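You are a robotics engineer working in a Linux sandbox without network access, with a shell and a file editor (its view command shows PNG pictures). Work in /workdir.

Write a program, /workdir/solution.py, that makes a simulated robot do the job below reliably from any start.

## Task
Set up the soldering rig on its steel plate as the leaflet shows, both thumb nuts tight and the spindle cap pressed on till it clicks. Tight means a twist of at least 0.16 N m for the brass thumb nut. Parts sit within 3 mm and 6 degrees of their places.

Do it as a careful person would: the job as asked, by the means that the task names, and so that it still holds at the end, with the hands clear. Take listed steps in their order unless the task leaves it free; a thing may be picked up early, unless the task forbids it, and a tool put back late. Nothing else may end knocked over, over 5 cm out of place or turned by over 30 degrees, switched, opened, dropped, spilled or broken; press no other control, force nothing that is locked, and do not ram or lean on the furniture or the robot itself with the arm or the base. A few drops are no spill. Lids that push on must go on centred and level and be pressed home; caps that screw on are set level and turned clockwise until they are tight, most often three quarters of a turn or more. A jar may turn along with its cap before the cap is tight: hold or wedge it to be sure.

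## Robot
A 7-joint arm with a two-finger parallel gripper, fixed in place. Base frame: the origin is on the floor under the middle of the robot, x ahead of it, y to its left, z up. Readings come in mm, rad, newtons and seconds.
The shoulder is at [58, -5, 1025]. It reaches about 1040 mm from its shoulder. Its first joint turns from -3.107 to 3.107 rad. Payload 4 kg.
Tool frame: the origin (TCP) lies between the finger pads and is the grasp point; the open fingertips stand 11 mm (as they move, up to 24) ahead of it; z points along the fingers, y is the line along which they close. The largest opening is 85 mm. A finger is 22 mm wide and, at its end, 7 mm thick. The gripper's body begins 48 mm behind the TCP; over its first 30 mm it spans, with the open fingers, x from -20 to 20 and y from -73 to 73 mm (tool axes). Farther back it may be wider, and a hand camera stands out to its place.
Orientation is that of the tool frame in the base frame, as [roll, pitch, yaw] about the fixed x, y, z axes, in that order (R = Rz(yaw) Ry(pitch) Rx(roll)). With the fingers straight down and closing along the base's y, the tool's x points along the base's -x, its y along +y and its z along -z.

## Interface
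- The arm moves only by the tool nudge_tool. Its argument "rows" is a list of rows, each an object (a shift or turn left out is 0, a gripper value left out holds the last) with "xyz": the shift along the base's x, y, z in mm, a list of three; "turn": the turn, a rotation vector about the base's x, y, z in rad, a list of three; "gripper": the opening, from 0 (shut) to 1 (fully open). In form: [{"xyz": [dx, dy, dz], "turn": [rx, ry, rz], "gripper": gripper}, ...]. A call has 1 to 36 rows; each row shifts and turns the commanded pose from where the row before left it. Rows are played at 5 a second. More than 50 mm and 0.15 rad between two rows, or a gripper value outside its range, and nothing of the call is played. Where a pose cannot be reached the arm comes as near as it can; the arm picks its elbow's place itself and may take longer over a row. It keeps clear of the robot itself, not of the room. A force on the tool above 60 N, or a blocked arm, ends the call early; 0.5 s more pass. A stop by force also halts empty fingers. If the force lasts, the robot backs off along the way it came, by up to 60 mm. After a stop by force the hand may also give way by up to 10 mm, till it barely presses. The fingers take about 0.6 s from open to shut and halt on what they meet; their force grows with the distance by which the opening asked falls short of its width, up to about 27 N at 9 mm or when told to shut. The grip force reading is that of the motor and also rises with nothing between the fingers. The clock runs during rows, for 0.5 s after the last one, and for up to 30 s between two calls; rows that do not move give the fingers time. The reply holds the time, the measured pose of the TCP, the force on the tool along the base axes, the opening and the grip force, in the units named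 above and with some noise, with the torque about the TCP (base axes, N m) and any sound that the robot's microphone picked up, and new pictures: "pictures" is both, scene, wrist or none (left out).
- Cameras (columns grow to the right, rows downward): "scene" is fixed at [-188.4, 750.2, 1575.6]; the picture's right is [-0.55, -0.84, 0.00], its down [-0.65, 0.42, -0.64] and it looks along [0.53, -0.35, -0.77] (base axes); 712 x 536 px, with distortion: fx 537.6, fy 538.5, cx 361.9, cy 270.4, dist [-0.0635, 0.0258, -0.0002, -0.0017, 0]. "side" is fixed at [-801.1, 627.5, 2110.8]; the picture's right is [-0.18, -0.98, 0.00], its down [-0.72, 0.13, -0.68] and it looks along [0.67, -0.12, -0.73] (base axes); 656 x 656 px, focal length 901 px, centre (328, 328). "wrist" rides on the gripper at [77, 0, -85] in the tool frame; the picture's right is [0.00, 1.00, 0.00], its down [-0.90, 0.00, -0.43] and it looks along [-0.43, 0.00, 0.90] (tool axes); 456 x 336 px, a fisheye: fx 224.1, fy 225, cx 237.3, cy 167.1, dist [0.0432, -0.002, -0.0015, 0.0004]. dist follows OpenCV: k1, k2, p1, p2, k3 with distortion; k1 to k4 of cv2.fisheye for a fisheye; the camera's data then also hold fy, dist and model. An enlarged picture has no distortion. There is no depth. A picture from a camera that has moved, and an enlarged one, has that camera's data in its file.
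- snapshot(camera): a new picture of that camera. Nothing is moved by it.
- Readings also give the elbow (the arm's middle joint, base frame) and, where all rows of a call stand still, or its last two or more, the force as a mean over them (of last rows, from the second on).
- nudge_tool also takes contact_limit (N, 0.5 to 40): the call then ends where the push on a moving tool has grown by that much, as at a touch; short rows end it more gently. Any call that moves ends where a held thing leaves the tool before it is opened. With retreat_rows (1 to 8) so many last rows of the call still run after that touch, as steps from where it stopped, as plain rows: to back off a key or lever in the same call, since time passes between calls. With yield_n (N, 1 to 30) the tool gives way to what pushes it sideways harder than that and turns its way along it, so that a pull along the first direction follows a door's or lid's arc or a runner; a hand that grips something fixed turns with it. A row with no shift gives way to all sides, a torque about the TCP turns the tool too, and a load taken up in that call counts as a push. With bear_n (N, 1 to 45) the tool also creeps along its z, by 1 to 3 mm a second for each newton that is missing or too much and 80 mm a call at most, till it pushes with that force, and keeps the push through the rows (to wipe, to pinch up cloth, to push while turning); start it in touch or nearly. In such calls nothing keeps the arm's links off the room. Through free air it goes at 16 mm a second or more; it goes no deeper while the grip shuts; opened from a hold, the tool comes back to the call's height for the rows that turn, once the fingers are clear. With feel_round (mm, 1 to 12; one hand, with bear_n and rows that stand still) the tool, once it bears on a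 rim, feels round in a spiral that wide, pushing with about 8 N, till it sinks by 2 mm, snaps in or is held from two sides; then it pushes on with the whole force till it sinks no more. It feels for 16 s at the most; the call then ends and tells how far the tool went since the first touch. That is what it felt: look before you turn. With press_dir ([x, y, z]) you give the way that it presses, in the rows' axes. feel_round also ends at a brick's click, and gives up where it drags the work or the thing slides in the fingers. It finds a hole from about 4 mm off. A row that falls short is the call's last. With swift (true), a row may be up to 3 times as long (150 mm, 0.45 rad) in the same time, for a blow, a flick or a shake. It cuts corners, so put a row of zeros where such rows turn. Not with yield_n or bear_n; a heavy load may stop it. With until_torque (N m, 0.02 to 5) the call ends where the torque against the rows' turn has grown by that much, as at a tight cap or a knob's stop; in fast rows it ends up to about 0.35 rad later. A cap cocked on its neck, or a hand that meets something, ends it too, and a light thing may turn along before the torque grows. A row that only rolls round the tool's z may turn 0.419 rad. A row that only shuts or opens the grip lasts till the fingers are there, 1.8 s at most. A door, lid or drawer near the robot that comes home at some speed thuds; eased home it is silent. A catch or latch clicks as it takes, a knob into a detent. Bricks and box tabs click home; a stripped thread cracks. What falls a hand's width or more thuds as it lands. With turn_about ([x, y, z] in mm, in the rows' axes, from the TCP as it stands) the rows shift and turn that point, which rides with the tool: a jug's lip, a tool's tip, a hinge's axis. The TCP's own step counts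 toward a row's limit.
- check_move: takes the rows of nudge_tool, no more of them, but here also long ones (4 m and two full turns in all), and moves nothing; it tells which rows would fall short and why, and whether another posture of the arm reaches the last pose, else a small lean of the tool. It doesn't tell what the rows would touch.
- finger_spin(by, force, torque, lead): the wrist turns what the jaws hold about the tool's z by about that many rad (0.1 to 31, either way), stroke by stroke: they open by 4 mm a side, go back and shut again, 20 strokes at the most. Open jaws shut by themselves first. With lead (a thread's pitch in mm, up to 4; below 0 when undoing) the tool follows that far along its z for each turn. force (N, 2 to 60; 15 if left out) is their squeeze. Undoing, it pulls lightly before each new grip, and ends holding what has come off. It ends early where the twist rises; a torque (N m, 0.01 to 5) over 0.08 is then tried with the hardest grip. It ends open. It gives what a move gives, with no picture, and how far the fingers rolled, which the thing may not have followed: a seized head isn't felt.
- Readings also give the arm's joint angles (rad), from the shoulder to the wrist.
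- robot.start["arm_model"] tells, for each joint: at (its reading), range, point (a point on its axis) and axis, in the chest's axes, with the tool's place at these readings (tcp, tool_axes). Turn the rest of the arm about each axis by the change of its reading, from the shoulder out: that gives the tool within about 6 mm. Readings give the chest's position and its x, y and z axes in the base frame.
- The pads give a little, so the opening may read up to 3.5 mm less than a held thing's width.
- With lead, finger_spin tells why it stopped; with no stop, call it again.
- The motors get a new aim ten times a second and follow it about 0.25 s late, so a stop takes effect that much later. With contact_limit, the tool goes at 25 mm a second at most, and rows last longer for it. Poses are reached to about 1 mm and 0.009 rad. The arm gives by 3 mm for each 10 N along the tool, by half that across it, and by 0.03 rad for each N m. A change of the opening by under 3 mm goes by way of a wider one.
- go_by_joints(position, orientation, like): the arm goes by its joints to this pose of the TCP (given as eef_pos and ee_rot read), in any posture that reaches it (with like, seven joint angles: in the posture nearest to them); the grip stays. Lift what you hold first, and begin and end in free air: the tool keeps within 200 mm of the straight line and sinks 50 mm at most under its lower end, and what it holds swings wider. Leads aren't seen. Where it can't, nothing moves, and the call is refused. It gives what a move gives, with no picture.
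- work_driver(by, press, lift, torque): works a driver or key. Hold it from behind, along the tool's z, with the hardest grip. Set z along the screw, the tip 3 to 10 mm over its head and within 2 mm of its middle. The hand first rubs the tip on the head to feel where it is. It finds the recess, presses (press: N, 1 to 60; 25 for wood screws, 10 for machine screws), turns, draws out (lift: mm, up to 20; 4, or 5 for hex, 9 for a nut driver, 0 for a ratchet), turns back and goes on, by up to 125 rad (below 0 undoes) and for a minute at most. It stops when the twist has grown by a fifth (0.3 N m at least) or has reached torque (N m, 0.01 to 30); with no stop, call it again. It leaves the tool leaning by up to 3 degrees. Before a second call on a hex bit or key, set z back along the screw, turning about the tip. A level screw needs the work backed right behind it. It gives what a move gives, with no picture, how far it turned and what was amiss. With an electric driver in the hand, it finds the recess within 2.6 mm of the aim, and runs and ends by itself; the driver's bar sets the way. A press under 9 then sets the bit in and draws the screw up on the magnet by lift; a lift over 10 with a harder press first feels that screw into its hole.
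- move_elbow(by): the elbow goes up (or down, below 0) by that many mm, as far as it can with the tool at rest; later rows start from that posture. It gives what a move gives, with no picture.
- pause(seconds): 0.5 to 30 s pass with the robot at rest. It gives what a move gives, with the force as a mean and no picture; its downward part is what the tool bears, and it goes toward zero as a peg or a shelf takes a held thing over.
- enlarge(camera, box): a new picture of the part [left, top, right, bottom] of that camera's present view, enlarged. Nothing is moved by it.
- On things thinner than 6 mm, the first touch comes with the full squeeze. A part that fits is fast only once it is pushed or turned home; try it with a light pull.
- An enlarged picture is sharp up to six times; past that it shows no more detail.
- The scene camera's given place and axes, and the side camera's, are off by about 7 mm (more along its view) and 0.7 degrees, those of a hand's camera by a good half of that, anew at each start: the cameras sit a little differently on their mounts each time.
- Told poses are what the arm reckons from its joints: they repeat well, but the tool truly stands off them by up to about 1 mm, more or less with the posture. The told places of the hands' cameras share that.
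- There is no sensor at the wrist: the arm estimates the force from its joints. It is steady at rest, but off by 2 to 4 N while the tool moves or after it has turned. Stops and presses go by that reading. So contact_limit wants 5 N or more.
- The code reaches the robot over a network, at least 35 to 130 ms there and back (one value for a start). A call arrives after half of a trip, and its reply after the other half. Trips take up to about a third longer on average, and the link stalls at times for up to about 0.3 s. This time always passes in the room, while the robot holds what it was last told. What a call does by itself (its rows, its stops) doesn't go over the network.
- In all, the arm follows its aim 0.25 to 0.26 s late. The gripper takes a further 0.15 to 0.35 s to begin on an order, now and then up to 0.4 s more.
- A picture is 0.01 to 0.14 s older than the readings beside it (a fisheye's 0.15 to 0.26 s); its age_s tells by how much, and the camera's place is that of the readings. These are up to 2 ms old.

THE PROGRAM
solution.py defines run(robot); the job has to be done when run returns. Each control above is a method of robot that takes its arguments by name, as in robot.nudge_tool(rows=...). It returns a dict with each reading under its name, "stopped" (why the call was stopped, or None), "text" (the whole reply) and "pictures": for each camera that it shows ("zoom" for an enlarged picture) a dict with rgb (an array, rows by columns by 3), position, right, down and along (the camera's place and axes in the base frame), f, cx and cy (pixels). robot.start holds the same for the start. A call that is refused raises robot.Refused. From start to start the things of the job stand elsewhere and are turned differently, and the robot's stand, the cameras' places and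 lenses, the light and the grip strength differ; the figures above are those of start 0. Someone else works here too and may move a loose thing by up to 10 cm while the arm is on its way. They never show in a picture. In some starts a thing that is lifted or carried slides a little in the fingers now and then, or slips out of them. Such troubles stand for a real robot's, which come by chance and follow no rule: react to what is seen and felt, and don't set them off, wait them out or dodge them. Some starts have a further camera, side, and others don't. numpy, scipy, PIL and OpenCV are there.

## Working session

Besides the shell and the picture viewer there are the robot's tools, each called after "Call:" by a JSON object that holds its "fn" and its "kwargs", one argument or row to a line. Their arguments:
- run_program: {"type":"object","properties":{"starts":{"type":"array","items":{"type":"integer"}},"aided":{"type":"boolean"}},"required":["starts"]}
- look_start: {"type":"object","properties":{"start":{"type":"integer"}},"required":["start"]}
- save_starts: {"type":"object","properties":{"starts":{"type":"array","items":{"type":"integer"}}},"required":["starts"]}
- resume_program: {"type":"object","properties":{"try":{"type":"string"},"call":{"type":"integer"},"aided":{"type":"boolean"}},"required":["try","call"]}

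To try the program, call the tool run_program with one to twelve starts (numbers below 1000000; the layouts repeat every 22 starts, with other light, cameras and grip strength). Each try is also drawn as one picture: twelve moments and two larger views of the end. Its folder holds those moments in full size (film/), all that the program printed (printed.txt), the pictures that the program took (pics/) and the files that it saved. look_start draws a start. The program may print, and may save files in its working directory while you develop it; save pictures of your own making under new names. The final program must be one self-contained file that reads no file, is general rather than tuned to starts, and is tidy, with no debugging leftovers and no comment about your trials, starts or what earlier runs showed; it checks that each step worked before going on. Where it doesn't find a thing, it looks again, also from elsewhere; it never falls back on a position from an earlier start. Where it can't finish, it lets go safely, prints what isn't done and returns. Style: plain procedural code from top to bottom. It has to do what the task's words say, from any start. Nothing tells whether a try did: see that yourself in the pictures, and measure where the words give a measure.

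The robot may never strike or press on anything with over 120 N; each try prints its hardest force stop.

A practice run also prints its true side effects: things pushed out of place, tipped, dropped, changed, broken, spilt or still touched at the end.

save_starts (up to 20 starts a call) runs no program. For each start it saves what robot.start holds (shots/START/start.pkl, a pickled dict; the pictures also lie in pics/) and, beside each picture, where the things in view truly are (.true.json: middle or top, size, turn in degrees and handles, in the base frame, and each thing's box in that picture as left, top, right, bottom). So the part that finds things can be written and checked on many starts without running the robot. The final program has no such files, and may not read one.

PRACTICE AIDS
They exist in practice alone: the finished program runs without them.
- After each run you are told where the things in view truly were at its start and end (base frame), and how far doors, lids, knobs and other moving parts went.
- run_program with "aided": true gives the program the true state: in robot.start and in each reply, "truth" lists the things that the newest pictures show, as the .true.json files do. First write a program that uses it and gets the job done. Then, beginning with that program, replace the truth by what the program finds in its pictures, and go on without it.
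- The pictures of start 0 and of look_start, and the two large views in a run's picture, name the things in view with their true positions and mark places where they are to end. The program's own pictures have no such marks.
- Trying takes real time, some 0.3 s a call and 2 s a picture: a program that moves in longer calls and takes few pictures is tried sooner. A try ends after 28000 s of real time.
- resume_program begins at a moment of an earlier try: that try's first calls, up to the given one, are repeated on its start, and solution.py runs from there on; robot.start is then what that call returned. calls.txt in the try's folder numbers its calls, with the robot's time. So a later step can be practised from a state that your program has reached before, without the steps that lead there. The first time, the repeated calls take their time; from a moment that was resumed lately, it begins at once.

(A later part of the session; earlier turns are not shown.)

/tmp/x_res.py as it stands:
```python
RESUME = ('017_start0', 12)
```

```bash
cd /workdir; ls; wc -l src/*; cat build.sh res.sh; cat env.sh
```

```text
__pycache__
a.txt
b.txt
base.py
bench
bench_collect.py
bench_feat.py
bench_show.py
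build.sh
calib.pkl
crop.py
crops.py
d2.py
d40.py
d41.py
d42.py
d43.py
d44.py
d45.py
d46.py
d47.py
d48.py
d50.py
d51.py
d52.py
d53.py
d54.py
d55.py
d56.py
dev.py
drops.py
ed.py
env.sh
events.sh
exp.py
lib.py
m1.py
m2.py
m3.py
memlog.sh
mount8.npy
pics
replay.py
res.sh
runs
shots
slides.py
slides2.py
solution.py
src
src_v1
src_v2
src_v3
start0
studs.py
t1.py
t2.py
t3.py
t4.py
t5.py
t6.py
truth.py
x_drop.py
x_elbow.py
x_exp.py
x_survey.py
   30 src/00_head.py
   34 src/05_debug.py
  104 src/10_geom.py
  116 src/15_parts.py
  130 src/20_arm.py
   28 src/25_look.py
  127 src/30_fit.py
  232 src/40_find.py
  133 src/50_room.py
  249 src/55_plan.py
  234 src/60_survey.py
  241 src/70_handle.py
  219 src/80_job.py
 1877 total
#!/bin/bash
# usage: build.sh [extra files]
cd /workdir; cat src/[0-9]*.py "$@" > solution.py; python -m py_compile solution.py && wc -l solution.py
#!/bin/bash
# res.sh TRY STEP : build a solution that resumes after that step
cd /workdir; if [ "$2" = survey ]; then echo "RESUME = ('$1', 'survey')" > /tmp/x_res.py; else echo "RESUME = ('$1', $2)" > /tmp/x_res.py; fi; ./build.sh /tmp/x_res.py; grep "STATE $2\$" runs/$1/printed.txt
export MALLOC_MMAP_THRESHOLD_=2000000000 MALLOC_TRIM_THRESHOLD_=2000000000 OMP_NUM_THREADS=1 OPENBLAS_NUM_THREADS=1; cd /workdir
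```

```bash
cd /workdir; cat src/00_head.py src/05_debug.py src/10_geom.py src/15_parts.py src/20_arm.py
```

```text
"""Sets up the soldering rig on its steel plate. Lengths are in mm, angles in rad, poses are 4x4 matrices."""
import functools
import itertools

import cv2
import numpy as np
from numpy.linalg import inv, norm
from scipy.spatial import ConvexHull
from scipy.spatial.transform import Rotation

TABLE = 740.0
SHOULDER = np.array([58.0, -5.0, 1025.0])
UPPER_ARM, FOREARM, WRIST_TO_TCP = 420.8, 314.3, 309.5
CAMERA_MOUNT = np.array([[0, -0.902257, -0.431199, 76.9], [1, 0, 0, 0],
                         [0, -0.431199, 0.902257, -84.15], [0, 0, 0, 1]])

# Tones against the bare table, as logarithms: brightness, red over green, blue over green, play in brightness.
COLOURS = {"table": (0.0, 0.0, 0.0, 0.2), "white": (-0.05, 0.01, -0.01, 0.2), "tinned": (0.0, -0.03, 0.03, 0.25),
           "grey": (-0.38, -0.03, 0.025, 0.2), "shiny": (-0.3, -0.02, 0.01, 0.5), "steel": (-0.7, -0.07, 0.09, 0.2),
           "black": (-1.3, -0.01, 0.01, 0.3), "amber": (-0.55, 0.26, -1.1, 0.25), "brass": (-0.75, 0.2, -0.9, 0.35),
           "glare": (-0.1, 0.08, -0.65, 0.25), "pressed": (-0.27, -0.035, 0.01, 0.27),
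           "wool": (-1.2, 0.2, -0.88, 0.35), "sponge": (-0.4, 0.13, -0.75, 0.2), "red": (-0.9, 0.93, -0.2, 0.3),
           "orange": (-0.8, 0.53, -0.5, 0.25), "green": (-0.85, -0.38, -0.18, 0.25),
           "blue": (-0.7, -0.43, 0.4, 0.28), "laminate": (-0.72, -0.35, 0.26, 0.33), "wood": (-0.43, 0.2, -0.3, 0.25)}
LAYER = {name: k for k, name in enumerate([*COLOURS, "any", "ground", "busy", "edges"])}

now = {"offset": np.zeros(3), "mount error": np.eye(4), "heard": "", "walls": []}
things = []


import pickle, time #D
np.set_printoptions(precision=2, suppress=True, linewidth=200) #D
DEBUG = dict(calls=0, shown=0) #D
def say(*a): #D
    print(f"[{DEBUG['calls']}]", *[round(float(x), 2) if isinstance(x, (float, np.floating)) else x for x in a]) #D
class Counting: #D
    def __init__(self, robot): self.robot, self.start, self.Refused = robot, robot.start, robot.Refused #D
    def __getattr__(self, name): #D
        def call(**kw): #D
            DEBUG["calls"] += 1 #D
            reply = getattr(self.robot, name)(**kw) #D
            if reply.get("truth"): DEBUG["truth"] = reply["truth"] #D
            extra = [l for l in reply["text"].split("\n") if l.split(":")[0] not in KNOWN_LINES] if name not in ("enlarge", "snapshot", "check_move") else [] #D
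            if extra: say("   +", name, extra) #D
            if reply.get("stopped"): say("   >", name, reply.get("stopped")[:70]) #D
            return reply #D
        return call #D
def show(view, some, tag): #D
    im = np.ascontiguousarray(np.clip(view["rgb"][..., ::-1] * 1.3, 0, 255).astype("u1")) #D
    for thing in some: #D
        _, px, _, w = edge_points(view, SHAPES[thing["name"]], camera(view) @ thing["pose"], 200, covers(view, [thing])) #D
        for q, ww in zip(px, w): cv2.circle(im, tuple(int(v) for v in np.round(q * 16)), 9, (255, 0, 255) if ww > .5 else (255, 255, 0), -1, cv2.LINE_AA, 4) #D
    cv2.putText(im, f"{DEBUG['calls']} {tag}", (4, 16), 0, .55, (0, 0, 255), 2) #D
    cv2.imwrite(f"d{DEBUG['calls']:04d}_{tag}.jpg", im) #D
def save_state(tag): #D
    pickle.dump((DEBUG["calls"], {k: (v.astype("f2") if "room" in k or k == "remoteness" else v) for k, v in now.items()}, things), open(f"state_{tag}.pkl", "wb")); say("STATE", tag) #D
def six(T): return np.r_[T[:3, 3], np.degrees(Rotation.from_matrix(T[:3, :3]).as_rotvec())] #D
KNOWN_LINES = ("clock", "eef_pos", "ee_rot", "ft_force", "mean force", "ft_torque", "width", "gripper_force", "joint angles", "elbow", "chest position", "chest axes", "joints allow a turn about the tool's z of", "stopped", "fingers rolled", "strokes", "truth") #D
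TRUE_NAMES = dict(plate="base plate", spacer="spacer", carrier="carrier", board="board", clamp="clamp", nut="nut", cradle="cradle", dish="dish", jar="jar", tin="wool tin", sponge="sponge", spindle="reel spindle", spool="spool", cap="cap", iron="cordless") #D
def true_error(thing): #D
    same = [t for t in DEBUG.get("truth", []) if TRUE_NAMES[thing["name"]] in t["name"]] #D
    if not same: return "" #D
    t = min(same, key=lambda t: norm(t["centre"] - middle_of(thing))) #D
    return f"TRUE d={np.round(t['centre'] - middle_of(thing), 1)} tilt={t['tilt']}/{np.degrees(lean_of(thing['pose'])):.0f}" #D
# ---------------------------------------------------------------- poses and meshes

def pose(position=(0, 0, 0), turn=(0, 0, 0)):
    """A 4x4 pose from a position and a rotation vector."""
    T = np.eye(4)
    T[:3, :3] = cv2.Rodrigues(np.array(turn, float))[0]
    T[:3, 3] = position
    return T


def flat(x, y, z, yaw=0.0):
    return pose((x, y, z), (0, 0, yaw))


def apply(T, points):
    return (np.reshape(points, (-1, 3)) @ T[:3, :3].T + T[:3, 3]).reshape(np.shape(points))


def moved(T, shift=(0, 0, 0), turn=(0, 0, 0)):
    """T shifted along, and turned on the spot about, the axes of its parent frame."""
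    out = pose(turn=turn) @ T
    out[:3, 3] = T[:3, 3] + shift
    return out


def turn_between(A, B):
    return Rotation.from_matrix(B[:3, :3] @ A[:3, :3].T).as_rotvec()


def close_to(A, B, shift, turn):
    return norm((A - B)[:3, 3]) < shift and norm(turn_between(A, B)) < turn


def yaw_of(T):
    return np.arctan2(T[1, 0], T[0, 0])


def lean_of(T):
    return np.arccos(np.clip(T[2, 2], -1, 1))


def wrap(angle):
    return (angle + np.pi) % (2 * np.pi) - np.pi


def ring(a, b, r, z, x=0.0, y=0.0):
    """A level rectangle with half sides a and b and corner radius r."""
    quarter = np.repeat(np.arange(4), 9)
    angle = (quarter + np.tile(np.linspace(0, 1, 9), 4)) * np.pi / 2
    return np.c_[x + np.array([1, -1, -1, 1])[quarter] * (a - r) + r * np.cos(angle),
                 y + np.array([1, 1, -1, -1])[quarter] * (b - r) + r * np.sin(angle),
                 np.full(36, z)]


def skin(colour, rings, T=np.eye(4)):
    """Coloured triangles that join the rings, taken up the outside and down the inside."""
    colours = colour.split() if " " in colour else [colour] * (len(rings) - 1)
    out = []
    for low, high, name in zip(rings, rings[1:], colours):
        low, high = apply(T, low), apply(T, high)
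        low_next, high_next = np.roll(low, -1, 0), np.roll(high, -1, 0)
        out += [(t, name) for t in np.stack([low, low_next, high_next], 1)]
        out += [(t, name) for t in np.stack([low, high_next, high], 1)]
    return out


def lathe(colour, profile, x=0.0, y=0.0, T=np.eye(4)):
    return skin(colour, [ring(r, r, r, z, x, y) for r, z in profile], T)


def block(colour, a, b, bottom, top, x=0.0, y=0.0, r=0.0, T=np.eye(4)):
    return skin(colour, [ring(0, 0, 0, bottom, x, y), ring(a, b, r, bottom, x, y),
                         ring(a, b, r, top, x, y), ring(0, 0, 0, top, x, y)], T)


def patch(colour, a, b, r, z, x=0.0, y=0.0):
    """A flat mark on a top face, such as the mouth of a hole."""
    return skin(colour, [ring(a, b, r, z + 0.02, x, y), ring(0, 0, 0, z + 0.02, x, y)])


def mesh(triangles):
    """Faces and edges of a shape. An edge's weight says how plainly it shows as a crease."""
    tri = np.array([t for t, _ in triangles])
    colour = np.array([LAYER[c] for _, c in triangles])
    normal = np.cross(tri[:, 1] - tri[:, 0], tri[:, 2] - tri[:, 0])
    area = np.linalg.norm(normal, axis=1)
    real = area > 1e-6
    tri, colour, normal, area = tri[real], colour[real], normal[real] / area[real, None], area[real]
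    sides = {}
    for face, corners in enumerate((np.round(tri + 1e-5, 3) + 0.0).tolist()):
        for k in range(3):
            key = frozenset((tuple(corners[k]), tuple(corners[k - 1])))
            sides.setdefault(key, [tri[face, [k, k - 1]]]).append(face)
    ends = np.array([s[0] for s in sides.values()])
    faces = np.array([(s[1], s[-1]) for s in sides.values()])
    bend = (normal[faces[:, 0]] * normal[faces[:, 1]]).sum(1)
    border = (faces[:, 0] == faces[:, 1]) | (colour[faces[:, 0]] != colour[faces[:, 1]])
    keep = border | (bend < 0.9999)
    return dict(tri=tri, colour=colour, normal=normal, offset=(tri[:, 0] * normal).sum(1), area=area,
                ends=ends[keep], faces=faces[keep],
                crease=np.where(border, 1.0, 0.35 * (bend < 0.88))[keep],
                corners=np.unique(np.round(tri.reshape(-1, 3), 2), axis=0))


# ---------------------------------------------------------------- the parts, each in its own frame, standing on z = 0

STUDS = [(-100.0, -48.0), (24.0, -48.0)]
PLATE_TOP = 10.0


def plate_shape():
    t = PLATE_TOP
    faces = block("steel", 120, 88, 0, t, r=8)
    for x, y in STUDS:
        faces += lathe("steel shiny shiny shiny", [(3, t), (3, 40), (3, 48.8), (2, 50.7), (0, 50.7)], x, y)
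    for x in (22, 54):
        faces += lathe("steel shiny shiny", [(3, t), (3, 15.5), (1.85, 17.5), (0, 17.5)], x, 72)
    for x, outer in ((-8, 26.6), (62, 20.05)):
        faces += lathe("steel", [(outer, t), (outer, 16.2), (outer - 1.3, 16.2), (outer - 3, 14.5), (outer - 3, t)], x, 22)
    faces += lathe("steel shiny shiny black", [(10, t), (10, 24.3), (5.45, 24.3), (4.25, 23.1), (4.25, t)], 86, -44)
    frame = ((30.3, 2.5, t), (30.3, 2.5, 14), (29, 1, 14), (27.5, 0, 12.5), (27.5, 0, t))
    return faces + skin("steel", [ring(a, a, r, z, -84, 22) for a, r, z in frame])


def carrier_shape():
    faces = block("green", 75, 28, 0, 5.8)
    for i in (1, -1):
        faces += patch("any", 3.6, 3.6, 3.6, 5.8, 62 * i)
        for k, (a, b, x, y) in itertools.product((1, -1), ((5, 4.5, 51.3, 11.7), (10, 1.6, 30, 26.4))):
            levels = ((a, b, 5.8), (a - 0.9, b - 0.9, 9), (0, 0, 9))
            faces += skin("green", [ring(u, v, 0, z, x * i, y * k) for u, v, z in levels])
    return faces


def board_shape():
    return (block("laminate", 46, 24.5, 0, 0.8) + block("tinned", 11, 5.5, 0.8, 2.4, -25, 14.5)
            + block("black", 7.1, 7.1, 0.8, 1.5, -25, -2) + block("tinned", 5.9, 6.4, 0.8, 2.2, 30, 12.5))


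def clamp_shape():
    nose = [ring(3, 6.95, 0, 13.7, -4.8), ring(0.95, 6.1, 0, 23, -2.85), ring(0, 0, 0, 23, -2.85)]
    return (block("red", 11.35, 6.95, 0, 7.8, 2.35) + patch("any", 3.8, 3.8, 3.8, 7.8)
            + skin("red", nose, pose(turn=(0, np.pi / 2, 0))))


def cradle_shape():
    faces = block("grey", 40, 14, 0, 7.8)
    for i in (1, -1):
        faces += patch("any", 3.6, 3.6, 3.6, 7.8, 16 * i)
        for k in (1, -1):
            foot = ring(3.05, 7, 0, 7.8, 34.15 * i, 7 * k)
            top = np.c_[foot[:, :2], 22 + 13.4 * np.abs(foot[:, 1]) / 14]
            faces += skin("grey", [foot, top, 0 * top + top.mean(0)])
    return faces


def dish_shape():
    levels = ((0, 0), (27.1, 0), (27.1, 12.5), (26.3, 12.5), (24.9, 11), (24.9, 3), (0, 3))
    return skin("pressed", [ring(a, a, max(a - 21.9, 0), z) for a, z in levels])


def iron_shape():
    along = pose((0, 0, 9.5), (0, np.pi / 2, 0))
    angles = np.pi / 8 + np.arange(8) * np.pi / 4
    handle = [np.c_[r * np.cos(angles), r * np.sin(angles), np.full(8, x)]
              for r, x in ((0, -90), (7.8, -90), (10.28, -86), (10.28, 15.5), (0, 15.5))]
    front = [(9, 15.5), (5.8, 27.4), (3.2, 27.4), (3.2, 70.5), (2.2, 70.5), (0.3, 91)]
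    return skin("amber", handle, along) + lathe("black black shiny shiny shiny", front, T=along)


def fingertip(width):
    """How far the fingertips stand ahead of the TCP at this opening."""
    return np.sqrt(57.5 ** 2 - (width / 2 - 5.5) ** 2) - 32.5


def pad_shape():
    """A finger's pad: its gripping face is z = 0 and its tip is y = 0."""
    rims = [np.r_[ring(11, 18.75, 0, z, 0, 18.75)[:18], ring(11, 18.75, 5, z, 0, 18.75)[18:]] for z in (0, 1.55, 6.6)]
    return skin("black black steel steel", [ring(0, 0, 0, 0, 0, 18.75), *rims, ring(0, 0, 0, 6.6, 0, 18.75)])


def finger_shape():
    """The links that carry a pad, in the pad's frame."""
    levels = ((0, 0, 10), (13, 7.5, 10), (13, 12, 35), (13, 15.5, 48), (20, 25, 75), (0, 0, 75))
    return skin("black", [ring(a, b, 0, z, 0, -b) for a, b, z in levels], pose(turn=(-np.pi / 2, 0, 0)))


def pad_pose(width, side):
    return flat(0, 0, 0, (1 - side) * np.pi / 2) @ pose((0, width / 2 + 0.12, fingertip(width)), (-np.pi / 2, 0, 0))


SHAPES = {name: mesh(faces) for name, faces in {
    "plate": plate_shape(),
    "spacer": lathe("black", [(3.45, 1), (4.5, 0), (8, 0), (8, 18), (4.5, 18), (3.45, 17), (3.45, 1)]),
    "carrier": carrier_shape(),
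    "board": board_shape(),
    "clamp": clamp_shape(),
    "nut": lathe("brass brass brass brass brass any",
                 [(3.35, 0), (7, 0), (7, 3.3), (12, 3.3), (12, 12.7), (3.35, 12.7), (3.35, 0)]),
    "cradle": cradle_shape(),
    "dish": dish_shape(),
    "jar": lathe("white white orange white white white white",
                 [(0, 0), (16.9, 0), (16.9, 6), (16.9, 25), (16.9, 26.2), (17.3, 26.2), (17.3, 38), (0, 39.5)]),
    "tin": lathe("grey grey grey wool wool", [(0, 0), (23.1, 0), (23.1, 22.7), (21.5, 22.7), (19, 26.7), (0, 30)]),
    "sponge": block("sponge", 23.5, 23.5, 0, 16.5, r=3.8),
    "spindle": lathe("shiny", [(0, 0), (3.9, 0), (3.9, 10.2), (8, 10.2), (8, 13.4), (4, 13.4), (4, 51.3),
                               (2.85, 53.6), (0, 53.6)]),
    "spool": lathe("blue blue blue steel blue blue blue any any",
                   [(4.6, 0), (25, 0), (25, 2.4), (21.2, 2.4), (21.2, 25.6), (25, 25.6), (25, 28), (5.5, 28),
                    (4.6, 27), (4.6, 0)]),
    "cap": lathe("black", [(0, 0), (9, 0), (9, 12), (0, 13.5)]),
    "iron": iron_shape(),
    "pad": pad_shape(),
    "finger": finger_shape()}.items()}

# How many turns about its upright bring a part onto itself; 0 for a round part.
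SYMMETRY = {"plate": 1, "spacer": 0, "carrier": 2, "board": 1, "clamp": 1, "nut": 0, "cradle": 2, "dish": 4, "jar": 0,
            "tin": 0, "sponge": 4, "spindle": 0, "spool": 0, "cap": 0, "iron": 1}


# ---------------------------------------------------------------- moving the arm

DOWN = np.diag([-1.0, 1, -1, 1])


def bearing(point):
    return np.arctan2(point[1] - SHOULDER[1], point[0] - SHOULDER[0])


def distance_out(point):
    return np.hypot(point[0] - SHOULDER[0], point[1] - SHOULDER[1])


def stance(bearing_angle, out, z, heading, tilt=0.0, roll=0.0):
    """A hand pose given round the shoulder.

    Heading is the way the camera looks, counted from straight out; tilt raises the camera's side of the hand.
    """
    return (flat(*SHOULDER[:2], 0, bearing_angle) @ flat(out, 0, z, heading)
            @ pose(turn=(0, tilt, 0)) @ pose(turn=(roll, 0, 0)) @ DOWN)


def stance_of(T):
    """The figures that stance() makes T from, with the heading in the range that the last joint covers."""
    yaw, tilt, roll = Rotation.from_matrix((T @ DOWN)[:3, :3]).as_euler("ZYX")
    way = bearing(T[:3, 3])
    return np.array([way, distance_out(T[:3, 3]), T[2, 3], (yaw - way) % (2 * np.pi) - 2 * np.pi, tilt, roll])


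def wall_gap(points):
    """How far points are from the nearest wall."""
    gap = np.full(np.shape(points)[:-1], np.inf)
    for way, distance in now["walls"]:
        gap = np.minimum(gap, distance - (points[..., :2] - SHOULDER[:2]) @ way)
    return gap


def arm_at(hands):
    """The places of the wrist and of the elbow, at its highest, for these hand poses."""
    wrist = hands[..., :3, 3] - WRIST_TO_TCP * hands[..., :3, 2] - SHOULDER
    span = norm(wrist, axis=-1, keepdims=True)
    up = [0, 0, 1] - wrist * wrist[..., 2:] / span ** 2
    foot = np.minimum((span ** 2 + UPPER_ARM ** 2 - FOREARM ** 2) / (2 * span), UPPER_ARM)
    elbow = wrist * foot / span + np.sqrt(UPPER_ARM ** 2 - foot ** 2) * up / norm(up, axis=-1, keepdims=True)
    return SHOULDER + wrist, SHOULDER + elbow


def strain(hands):
    """How near these hand poses bring the arm to its limits or its elbow to a wall: 0 is at ease, 1 is too near."""
    across, closing, along = np.moveaxis(hands[..., :3, :3], -1, 0)
    wrist, elbow = arm_at(hands)
    span, hinge = norm(wrist - SHOULDER, axis=-1), np.cross(wrist - elbow, along)
    bend = np.arctan2(norm(hinge, axis=-1), ((wrist - elbow) * along).sum(-1))
    roll = np.arctan2((hinge * across).sum(-1), -(hinge * closing).sum(-1))
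    return np.max([0 * span, (span - 690) / 36, (290 - span) / 38, (bend - 1.7) / 0.25, (0.5 - bend) / 0.35,
                   (np.abs(roll) - 2.2) / 0.45, (190 - wall_gap(elbow)) / 60], 0)


def hand_is_at(hand):
    now["hand"] = hand
    for thing in things:
        if "held" in thing:
            thing["pose"] = hand @ thing["held"]


def note(reply):
    """Keep the readings of a reply."""
    hand = pose(reply["eef_pos"] + now["offset"], Rotation.from_euler("xyz", reply["ee_rot"]).as_rotvec())
    now.update(width=reply["width"], force=np.array(reply["ft_force"]), torque=np.array(reply["ft_torque"]),
               joints=np.array(reply["joint angles"]), elbow=np.array(reply["elbow"]))
    now["heard"] += str(reply.get("heard", ""))
    hand_is_at(hand)
    return reply


def rows_along(poses):
    return [dict(xyz=(b - a)[:3, 3].tolist(), turn=turn_between(a, b).tolist()) for a, b in zip(poses, poses[1:])]


def straight(start, goal, step=45.0):
    shift, turn = (goal - start)[:3, 3], turn_between(start, goal)
    count = int(max(norm(shift) / step, norm(turn) / 0.13)) + 1
    return rows_along([moved(start, shift * k, turn * k) for k in np.linspace(0, 1, count + 1)])


def swing(stances, step):
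    """Poses about a step apart that lead round the shoulder through these stances."""
    poses = [stance(*stances[0])]
    for a, b in zip(stances, stances[1:]):
        change = np.abs(b - a)
        far = np.hypot(change[0] * max(a[1], b[1]), norm(change[1:3]))
        count = int(max(far, 330 * norm([abs((b - a)[[0, 3]].sum()), change[4:].sum()])) / step) + 1
        poses += [stance(*(a + (b - a) * k / count)) for k in range(1, count + 1)]
    return poses


def play(robot, rows, rest=0, **options):
    """Play rows, then rest for some rows. Tells whether they ran to their end."""
    rows = rows + [dict(xyz=[0, 0, 0])] * rest
    for first in range(0, len(rows), 36):
        if note(robot.nudge_tool(rows=rows[first:first + 36], **options))["stopped"]:
            return False
    return True


def follow(robot, poses, **options):
    """Go through poses; near a wall in short stages, between which the elbow is lifted away from it."""
    gaps = wall_gap(arm_at(poses)[1])
    stops = [k for k in range(3, len(poses) - 1, 3) if gaps[k:k + 4].min() < 240]
    for first, last in zip([0] + stops, stops + [len(poses) - 1]):
        if not play(robot, rows_along(poses[first:last + 1]), **options):
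            return False
        if wall_gap(now["elbow"]) < min(150, gaps[last] - 35):
            say("  ELBOW", wall_gap(now["elbow"]), gaps[last]) #D
            note(robot.move_elbow(by=60))
            say("  elbow now", wall_gap(now["elbow"])) #D
    return True


def set_opening(robot, width):
    play(robot, [dict(gripper=float(np.clip((width + 0.3) / 85.2, 0, 1)))], rest=2)


def unfold(robot, goal):
    """Go by the joints to a pose, in the posture with the elbow up."""
    like = [bearing(goal[:3, 3]), 0.5, 0, 1.3, 0, 1.3, wrap(stance_of(goal)[3] + np.pi)]
    note(robot.go_by_joints(position=(goal[:3, 3] - now["offset"]).tolist(), like=[float(q) for q in like],
                            orientation=Rotation.from_matrix(goal[:3, :3]).as_euler("xyz").tolist()))
```

```bash
cd /workdir; cat src/25_look.py src/30_fit.py src/40_find.py
```

```text
# ---------------------------------------------------------------- taking pictures

def view_of(picture):
    told = pose(picture["position"], Rotation.from_matrix(
        np.c_[picture["right"], picture["down"], picture["along"]]).as_rotvec())
    return dict(rgb=picture["rgb"], f=picture["f"], centre=np.array([picture["cx"], picture["cy"]]),
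                told=told, slopes=slopes(picture["rgb"], 1.0))


def look(robot, points):
    """An enlarged picture from the hand's camera that holds these points."""
    lens = now["lens"]
    rays = apply(inv(now["hand"] @ CAMERA_MOUNT @ now["mount error"]), points)
    rays = rays[:, :2] / np.maximum(rays[:, 2:], 20)
    half = max(np.ptp(rays, axis=0).max() / 2, 0.17)
    window = (rays.max(0) + rays.min(0)) / 2 + half * np.stack(np.meshgrid([-1, 0, 1], [-1, 0, 1]), -1)
    matrix = np.array([[lens["f"], 0, lens["cx"]], [0, lens["fy"], lens["cy"]], [0, 0, 1]])
    u, v = cv2.fisheye.distortPoints(window, matrix, np.array(lens["dist"], float)).transpose(2, 0, 1)
    size = np.array(lens["rgb"].shape[1::-1])
    low = np.clip([u[:, 0].max(), v[0].max()], 0, size - 40)
    high = np.clip([u[:, 2].min(), v[2].min()], low + 40, size)
    view = view_of(robot.enlarge(camera="wrist", box=[int(round(b)) for b in (*low, *high)])["pictures"]["zoom"])
    view.update(hand=view["told"] @ inv(CAMERA_MOUNT), width=now["width"])
    now["offset"] = now["offset"] + (view["hand"] - now["hand"])[:3, 3]
    hand_is_at(view["hand"])
    return view


# ---------------------------------------------------------------- matching shapes to pictures

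def project(view, points):
    """Pixels of points that are given in the camera's frame."""
    return view["f"] * points[..., :2] / np.maximum(points[..., 2:], 1e-3) + view["centre"]


def in_picture(view, pixels, margin=2):
    (height, width), u, v = view["rgb"].shape[:2], pixels[..., 0], pixels[..., 1]
    return (u >= margin) & (v >= margin) & (u <= width - 1 - margin) & (v <= height - 1 - margin)


def facing(shape, T):
    """Which faces of a shape are turned to the camera."""
    return shape["offset"] + shape["normal"] @ (T[:3, 3] @ T[:3, :3]) < 0


def unhidden(points, bodies):
    """Which points the camera sees past the bodies, each a mesh with its pose in the camera's frame."""
    seen = points[:, 2] > 5
    u, v = points[:, :2].T / np.maximum(points[:, 2], 1e-3)
    for shape, T in bodies:
        front = facing(shape, T)
        tri, normal = apply(T, shape["tri"][front]), shape["normal"][front] @ T[:3, :3].T
        x, y, z = tri.T.copy()
        x, y = x / np.maximum(z, 1), y / np.maximum(z, 1)
        i, k = np.nonzero((u[:, None] > x.min(0)) & (u[:, None] < x.max(0)) & (z.min(0) > 1)
                          & (v[:, None] > y.min(0)) & (v[:, None] < y.max(0)))
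        x, y = x[:, k] - u[i], y[:, k] - v[i]
        inside = (x * y[[1, 2, 0]] - y * x[[1, 2, 0]] <= 1e-12).all(0)
        i, k = i[inside], k[inside]
        share = (tri[k, 0] * normal[k]).sum(1) / np.minimum((points[i] * normal[k]).sum(1), -1e-9)
        seen[i[share < 1 - 0.4 / points[i, 2]]] = False
    return seen


def edge_points(view, shape, T, count, covers=()):
    """Evenly spread points on the edges that show: (points on the shape, pixels, normals, weights)."""
    one, other = facing(shape, T)[shape["faces"].T]
    ends = apply(T, shape["ends"])
    weight = np.where(one != other, 1.0, shape["crease"] * one) * (ends[:, 0, 2] > 5) * (ends[:, 1, 2] > 5)
    along = project(view, ends[:, 1]) - project(view, ends[:, 0])
    length = np.linalg.norm(shape["ends"][:, 1] - shape["ends"][:, 0], axis=1) * (weight > 0)
    total = np.cumsum(length)
    spots = (np.arange(count) + 0.5) / count * total[-1]
    k = np.minimum(np.searchsorted(total, spots), len(total) - 1)
    share = ((total[k] - spots) / np.maximum(length[k], 1e-9))[:, None]
    points = shape["ends"][k, 0] * share + shape["ends"][k, 1] * (1 - share)
    pixels = project(view, apply(T, points))
    normals = along[k, ::-1] * [1, -1] / np.maximum(np.linalg.norm(along[k], axis=1), 1e-9)[:, None]
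    keep = (weight[k] > 0) & in_picture(view, pixels) & unhidden(apply(T, points), [(shape, T), *covers])
    return points[keep], pixels[keep], normals[keep], weight[k][keep]


def sample(image, pixels):
    pixels = pixels.astype(np.float32)
    return cv2.remap(image, pixels[..., 0], pixels[..., 1], cv2.INTER_LINEAR, borderMode=cv2.BORDER_REPLICATE)


def slopes(rgb, blur):
    """Slopes across and down the picture, as whole numbers, and the slope that its grain alone reaches."""
    smooth = cv2.GaussianBlur(np.sqrt(rgb.astype(np.float32) + 8), (0, 0), blur)
    across, down = (cv2.Sobel(smooth, cv2.CV_32F, dx, 1 - dx, scale=500) for dx in (1, 0))
    grain = np.percentile(np.sqrt((across[::3, ::3] ** 2 + down[::3, ::3] ** 2).sum(2)), 35)
    return across.astype(np.int16), down.astype(np.int16), max(2.0 * float(grain), 200)


def edges_near(view, pixels, normals, reach):
    """Picture edges that run like the model's, along each normal: their offsets and their plainness."""
    steps = np.arange(-np.ceil(reach) - 1, np.ceil(reach) + 2)
    line = pixels[:, None] + steps[None, :, None] * normals[:, None]
    across, down, grain = view["slopes"]
    gx, gy = (sample(slope, line).astype(float) for slope in (across, down))
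    slope = np.sqrt(((gx * normals[:, None, :1] + gy * normals[:, None, 1:]) ** 2).sum(2))
    aligned = slope ** 2 / ((gx ** 2 + gy ** 2).sum(2) + 1e-9)
    before, here, after = slope[:, :-2], slope[:, 1:-1], slope[:, 2:]
    peak = (here > before) & (here >= after) & in_picture(view, line[:, 1:-1])
    offset = steps[1:-1] + peak * 0.5 * (before - after) / np.minimum(before - 2 * here + after, -1e-9)
    plain = peak * aligned[:, 1:-1] ** 3 * here ** 2 / (here ** 2 + (2 * grain) ** 2)
    return offset, plain * (0.5 + 0.5 * here / (here.max(1, keepdims=True) + 1e-9))


def fit(terms, spread, blurs, count=400):
    """Find the parameters that lay the shapes' edges on the pictures' edges.

    A term is (view, mesh, parameters -> pose in the camera's frame, covering bodies); spread is how far each
    parameter may be off, and blurs are the shrinking distances (mm) within which edges attract.
    """
    x = np.zeros(len(spread))
    stiffness = np.diag(1 / np.square(spread))
    for blur in blurs:
        matches = []
        for view, shape, place, covers in terms:
            T = place(x)
            points, pixels, normals, weight = edge_points(view, shape, T, count, covers)
            if len(points) < 8:
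                continue
            size = np.median(apply(T, points)[:, 2]) / view["f"]
            width = max(blur / size, 0.7)
            rates = [((project(view, apply(place(x + step), points)) - pixels) * normals).sum(1) / step.sum()
                     for step in np.diag(spread) * 1e-3]
            matches.append((*edges_near(view, pixels, normals, 3 * width), np.array(rates).T, weight, width))
        change = np.zeros(len(x))
        for _ in range(6):
            A, b = stiffness.copy(), -stiffness @ x
            for offset, plain, rates, weight, width in matches:
                pull = plain * np.exp(-0.5 * ((offset - (rates @ change)[:, None]) / width) ** 2)
                total = pull.sum(1) + 1e-9
                trust = weight * total / (total + 0.3) / (4 + 2 * width ** 2)
                A += rates.T @ (trust[:, None] * rates)
                b += rates.T @ (trust * (pull * offset).sum(1) / total)
            change = np.linalg.solve(A, b)
        x = x + change
    return x


def support(view, shape, T, covers=(), slack=0.45):
    """The share of the shape's visible edges that the picture confirms, and how many points that rests on."""
    points, pixels, normals, weight = edge_points(view, shape, T, 400, covers)
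    if len(points) < 8:
        return 0.0, 0
    width = max(slack * view["f"] / np.median(apply(T, points)[:, 2]), 1.0)
    offset, plain = edges_near(view, pixels, normals, 2 * width)
    found = (plain * np.exp(-0.5 * (offset / width) ** 2)).max(1)
    return float(found @ weight / weight.sum()), len(points)


# ---------------------------------------------------------------- finding things

HEAPS = [(height, "any") for height in range(0, 50, 8)]


def table_colour(rgb):
    """The colour of the brightest wide patches of a picture."""
    small = cv2.resize(rgb, None, fx=0.25, fy=0.25, interpolation=cv2.INTER_AREA).astype(np.float32)
    darkest = cv2.erode(small.min(2), np.ones((5, 5)))
    return np.median(small[darkest >= 0.93 * np.percentile(darkest, 92)], 0)


def tones(view, blur):
    """A picture's brightness, red over green and blue over green against the table's, as logarithms."""
    white = now["white"] * np.clip(table_colour(view["rgb"]).sum() / now["white"].sum(), 0.8, 1.25)
    tone = np.log(cv2.GaussianBlur(view["rgb"].astype(np.float32), (0, 0), blur) / white.astype(np.float32) + 0.05)
    return tone.mean(2), tone[..., 0] - tone[..., 1], tone[..., 2] - tone[..., 1]


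def layers(view):
    """Maps from 0 to 255 of each colour, of bare ground, of edges near by, and of edges in eight directions."""
    if "layers" not in view:
        light, red, blue = tones(view, 1.2)
        maps = view["layers"] = np.zeros((*light.shape, LAYER["edges"] + 8), np.uint8)
        for name, (l, r, b, play) in COLOURS.items():
            off = ((light - l) / play) ** 2 + ((red - r) ** 2 + (blue - b) ** 2) / (0.045 + 0.25 * np.hypot(r, b)) ** 2
            maps[..., LAYER[name]] = 255 * np.exp(-0.5 * off)
        maps[..., LAYER["brass"]] = np.maximum(maps[..., LAYER["brass"]], 0.8 * maps[..., LAYER["glare"]])
        maps[..., LAYER["any"]] = 128
        maps[..., LAYER["ground"]] = np.maximum(maps[..., LAYER["table"]], maps[..., LAYER["wood"]])
        across, down, grain = map(np.float32, view["slopes"])
        whole = (across ** 2 + down ** 2).sum(2) + 1e-9
        pixels = np.stack(np.meshgrid(*map(np.arange, whole.shape[::-1])), -1)
        for k in range(8):
            way = np.float32([np.cos(k * np.pi / 8), np.sin(k * np.pi / 8)])
            slope = ((across * way[0] + down * way[1]) ** 2).sum(2)
            flanks = np.maximum(sample(slope, pixels + 3 * way), sample(slope, pixels - 3 * way))
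            ridge = np.maximum(np.sqrt(slope) - np.sqrt(flanks), 0)
            plain = (slope / whole) ** 4 * ridge ** 2 / (ridge ** 2 + grain ** 2)
            maps[..., LAYER["edges"] + k] = 255 * cv2.GaussianBlur(cv2.dilate(plain, np.ones((3, 3))), (0, 0), 1.0)
        maps[..., LAYER["busy"]] = cv2.dilate(maps[..., LAYER["edges"]:].max(2), np.ones((9, 9)))
    return view["layers"]


def camera(view):
    """From the base frame to the frame of the camera that took the view."""
    return inv(view["told"] @ now["mount error"])


def colour_spots(shape, turn, count):
    """Spots spread over the upper faces of a turned shape: (points, colours)."""
    share = shape["area"] * np.clip(shape["normal"] @ turn[2, :3] + 0.5, 0, 1)
    share *= shape["colour"] != LAYER["any"]
    face = np.searchsorted(np.cumsum(share) / share.sum(), (np.arange(count) + 0.5) / count)
    mix = np.random.default_rng(0).dirichlet([1, 1, 1], count)
    return apply(turn, (shape["tri"][face] * mix[..., None]).sum(1)), shape["colour"][face]


def read_off(view, places, points, layer):
    """For each place, the sum of the layers' values at these offsets from it, and how many were in the picture."""
    T, (height, width) = camera(view), view["rgb"].shape[:2]
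    places, points = apply(T, places).astype(np.float32), (points @ T[:3, :3].T).astype(np.float32)
    sums = np.zeros((2, len(places)))
    for first in range(0, len(places), 1000):
        x, y, z = (places[first:first + 1000, k, None] + points[:, k] for k in range(3))
        scale = np.float32(view["f"]) / np.maximum(z, 1)
        u, v = (np.rint(a * scale + np.float32(c)).astype(np.int32) for a, c in zip((x, y), view["centre"]))
        inside = (u >= 0) & (u < width) & (v >= 0) & (v < height)
        values = layers(view).take(((v * width + u) * layers(view).shape[2] + layer) * inside)
        sums[:, first:first + 1000] = (values * inside).sum(1) / 255, inside.sum(1)
    return sums


def likely_places(views, shape, turn, grid, floor):
    """How well each place suits a part, whichever way it points: its colours, on bare ground, with edges near."""
    points, colours = colour_spots(shape, turn, 100)
    radius = norm(apply(turn, shape["corners"])[:, :2], axis=1).max()
    core = np.nonzero(norm(points[:, :2], axis=1) < max(1.1 * np.ptp(points[:, :2], axis=0).min() / 2, 6))[0]
    core = core[np.linspace(0, len(core) - 1, 12).astype(int)]
    halo = ring(radius + 8, radius + 8, radius + 8, 0)[1::3]
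    sums = np.zeros((3, 2, len(grid)))
    for view in views:
        near = in_picture(view, project(view, apply(camera(view), grid)), 0)
        for k, probe in enumerate(((points[core], colours[core]), (halo, LAYER[floor]), (points[core], LAYER["busy"]))):
            sums[k][:, near] += read_off(view, grid[near], *probe)
    colour, ground, busy = sums[:, 0] / (sums[:, 1] + 2)
    return colour * (0.15 + ground) * (0.1 + busy if radius < 30 else 1)


def rough_scores(views, shape, turn, places, floor):
    """How well the pictures suit the colours and the edges of a turned shape at each place."""
    spots, colours = colour_spots(shape, turn, 50)
    corners = apply(turn, shape["corners"])
    ways = ring(1, 1, 1, 0)[1::2]
    halo = corners[(ways @ corners.T).argmax(1)] * [1, 1, 0] + 7 * ways
    sums = np.zeros((3, 2, len(places)))
    for view in views:
        pixels = project(view, apply(camera(view), places))
        tiles = np.where(in_picture(view, pixels, -20), (pixels + 20) // 125 @ [1, 10], -1)
        for tile in np.unique(tiles[tiles >= 0]):
            near = tiles == tile
            middle = places[near].mean(0)
            T = camera(view) @ moved(turn, middle)
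            points, _, normals, weight = edge_points(view, shape, T, 90)
            shows = unhidden(apply(camera(view), np.r_[spots, halo] + middle), [(shape, T)])
            way = np.rint(np.arctan2(normals[:, 1], normals[:, 0]) * 8 / np.pi).astype(int) % 8
            probes = ((spots[shows[:50]], colours[shows[:50]]), (halo[shows[50:]], LAYER[floor]),
                      (apply(turn, points[weight > 0.5]), LAYER["edges"] + way[weight > 0.5]))
            for k, probe in enumerate(probes):
                sums[k][:, near] += read_off(view, places[near], *probe)
    colour, ground, edges = sums[:, 0] / (sums[:, 1] + 4)
    return colour * (0.3 + 0.7 * ground) * (edges + 0.15 * (floor == "any")) ** 2


def guesses(views, name, turns, middle, radius, floors, count):
    """Rough poses at which the pictures speak for a part, the likeliest first.

    A floor is a height and the colour round the part. Heaps count only where something is about so high.
    """
    shape = SHAPES[name]
    size = np.ptp(shape["corners"], axis=0)[:2].min()
    step = np.clip(size / 14, 2.5, 5)
    span = np.arange(-radius, radius, step)
    level = np.stack(np.meshgrid(span + middle[0], span + middle[1], TABLE), -1).reshape(-1, 3)
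    fair = room_at("remoteness", *level.T[:2]) < size / 2 + 22 if "room" in now else np.ones(len(level), bool)
    if floors is HEAPS:
        heights = heights_round(middle, radius, step).clip(0, 60)
        low, high = (spread(heights, disc(int(size / step) + 3)).ravel() for spread in (cv2.erode, cv2.dilate))
        grids = [level[fair & (low - 9 < z) & (z < high + 5)] + [0, 0, z] for z, _ in floors]
    else:
        for thing in loose():
            fair &= ~within(level, corners_of(thing), 0)
        grids = [level[fair] + [0, 0, z] for z, _ in floors]
    likely = [likely_places(views, shape, turns[0], grid, floor) for grid, (_, floor) in zip(grids, floors)]
    ranked = np.sort(np.concatenate([[0], *likely]))[-max(60000 // len(turns), 4000):]
    grids = [grid[merit > max(ranked[0], 0.25 * ranked[-1])] for grid, merit in zip(grids, likely)]
    scores = np.array([np.concatenate([rough_scores(views, shape, turn, grid, floor) for grid, (_, floor) in zip(grids, floors)])
                       for turn in turns])
    grid, best, score = np.concatenate(grids), scores.argmax(0), scores.max(0)
    found = []
    while len(found) < count and score.max(initial=0) > 0.003:
        k = score.argmax()
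        guess = dict(name=name, pose=moved(turns[best[k]], grid[k]))
        if name == "plate" or not any(overlap(guess, other) for other in things
                                      if floors is not HEAPS or "seated" not in other or other["name"] == name):
            found.append(guess["pose"])
        score[norm((grid - grid[k])[:, :2], axis=1) < 0.7 * size] = 0
    return found


def resting(shape, turn):
    """The turned shape, set down on z = 0 with its middle over the origin."""
    corners = apply(turn, shape["corners"])
    return moved(turn, -np.r_[(corners.max(0) + corners.min(0))[:2] / 2, corners[:, 2].min()])


def turns_of(name, tip):
    """All the ways in which a part may point when it is tipped over by so many degrees."""
    shape, repeats = SHAPES[name], 1 if tip % 180 else SYMMETRY[name]
    count = int(np.clip(0.7 * norm(np.ptp(shape["corners"], axis=0)[:2]), 24, 72)) // repeats if repeats else 1
    return [resting(shape, flat(0, 0, 0, 2 * np.pi * k / count / max(repeats, 1)) @ pose(turn=(np.radians(tip), 0, 0)))
            for k in range(count)]


def main_colour(shape):
    """The colour that covers most of a shape, and the middle of the faces that have it."""
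    colour = np.bincount(shape["colour"], shape["area"]).argmax()
    return colour, np.average(shape["tri"].mean(1), 0, shape["area"] * (shape["colour"] == colour))


def corners_of(thing):
    return apply(thing["pose"], SHAPES[thing["name"]]["corners"])


def covers(view, skip):
    """The fingers and the things that stand on the plate, which may hide others: meshes in the camera's frame."""
    bodies = [(name, view["hand"] @ pad_pose(view["width"], side)) for name in ("pad", "finger") for side in (1, -1)]
    bodies += [(thing["name"], thing["pose"]) for thing in things
               if all(thing is not other for other in skip) and ("seated" in thing or "held" in thing)]
    return [(SHAPES[name], camera(view) @ T) for name, T in bodies]


def refine(views, some, spread, blurs, frame=np.eye(4)):
    """Move some things, as one, to where they suit the pictures best.

    Spread is the play of the first of them: three shifts and three turns along the frame's axes.
    """
    first = inv(frame) @ some[0]["pose"]

    def change(x):
        return frame @ moved(first, x[:3], x[3:]) @ inv(frame @ first)

    terms = [(view, SHAPES[thing["name"]], lambda x, C=camera(view), T=thing["pose"]: C @ change(x) @ T,
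              [(SHAPES[other["name"]], camera(view) @ other["pose"]) for other in some if other is not thing]
              + covers(view, some)) for view in views for thing in some
             if in_picture(view, project(view, apply(camera(view), thing["pose"][:3, 3])), -250)]
    best = change(fit(terms, np.maximum(spread, 1e-4), blurs))
    for thing in some:
        thing["pose"] = best @ thing["pose"]


def agreement(views, thing):
    """How far the pictures' edges and colours bear out a thing's pose, from 0 to 1."""
    shape = SHAPES[thing["name"]]
    spots, colours = colour_spots(shape, thing["pose"], 150)
    edges, colour = np.zeros(2), np.zeros(2)
    for view in views:
        T, others = camera(view) @ thing["pose"], covers(view, [thing])
        share, count = support(view, shape, T, others)
        if count:
            edges += share * count, count
            shows = unhidden(apply(camera(view), spots), [(shape, T), *others])
            colour += np.ravel(read_off(view, np.zeros((1, 3)), spots[shows], colours[shows]))
    thing["why"] = (edges[0] / (edges[1] + 20), colour[0] / (colour[1] + 5)) #D
    return (edges[0] / (edges[1] + 20)) ** 2 * np.sqrt(colour[0] / (colour[1] + 5))


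def spill(views, thing):
    """How much of a thing's main colour goes on beyond its outline, as it does where the match is something larger."""
    layer, sums = main_colour(SHAPES[thing["name"]])[0], np.zeros((2, 2))
    for view in views:
        corners = apply(camera(view), corners_of(thing))
        hull = cv2.convexHull(project(view, corners).astype(np.float32))[:, 0]
        if in_picture(view, hull).all():
            inside = cv2.fillConvexPoly(np.zeros(view["rgb"].shape[:2], np.uint8), hull.round().astype(np.int32), 1)
            away = signed_distance(inside) * corners[:, 2].mean() / view["f"]
            for k, zone in enumerate(((away > 2) & (away < 5), away < 0)):
                sums[k] += layers(view)[zone, layer].sum(), zone.sum()
    beyond, on_it = sums[:, 0] / (sums[:, 1] + 1)
    return beyond / (on_it + 1)
```

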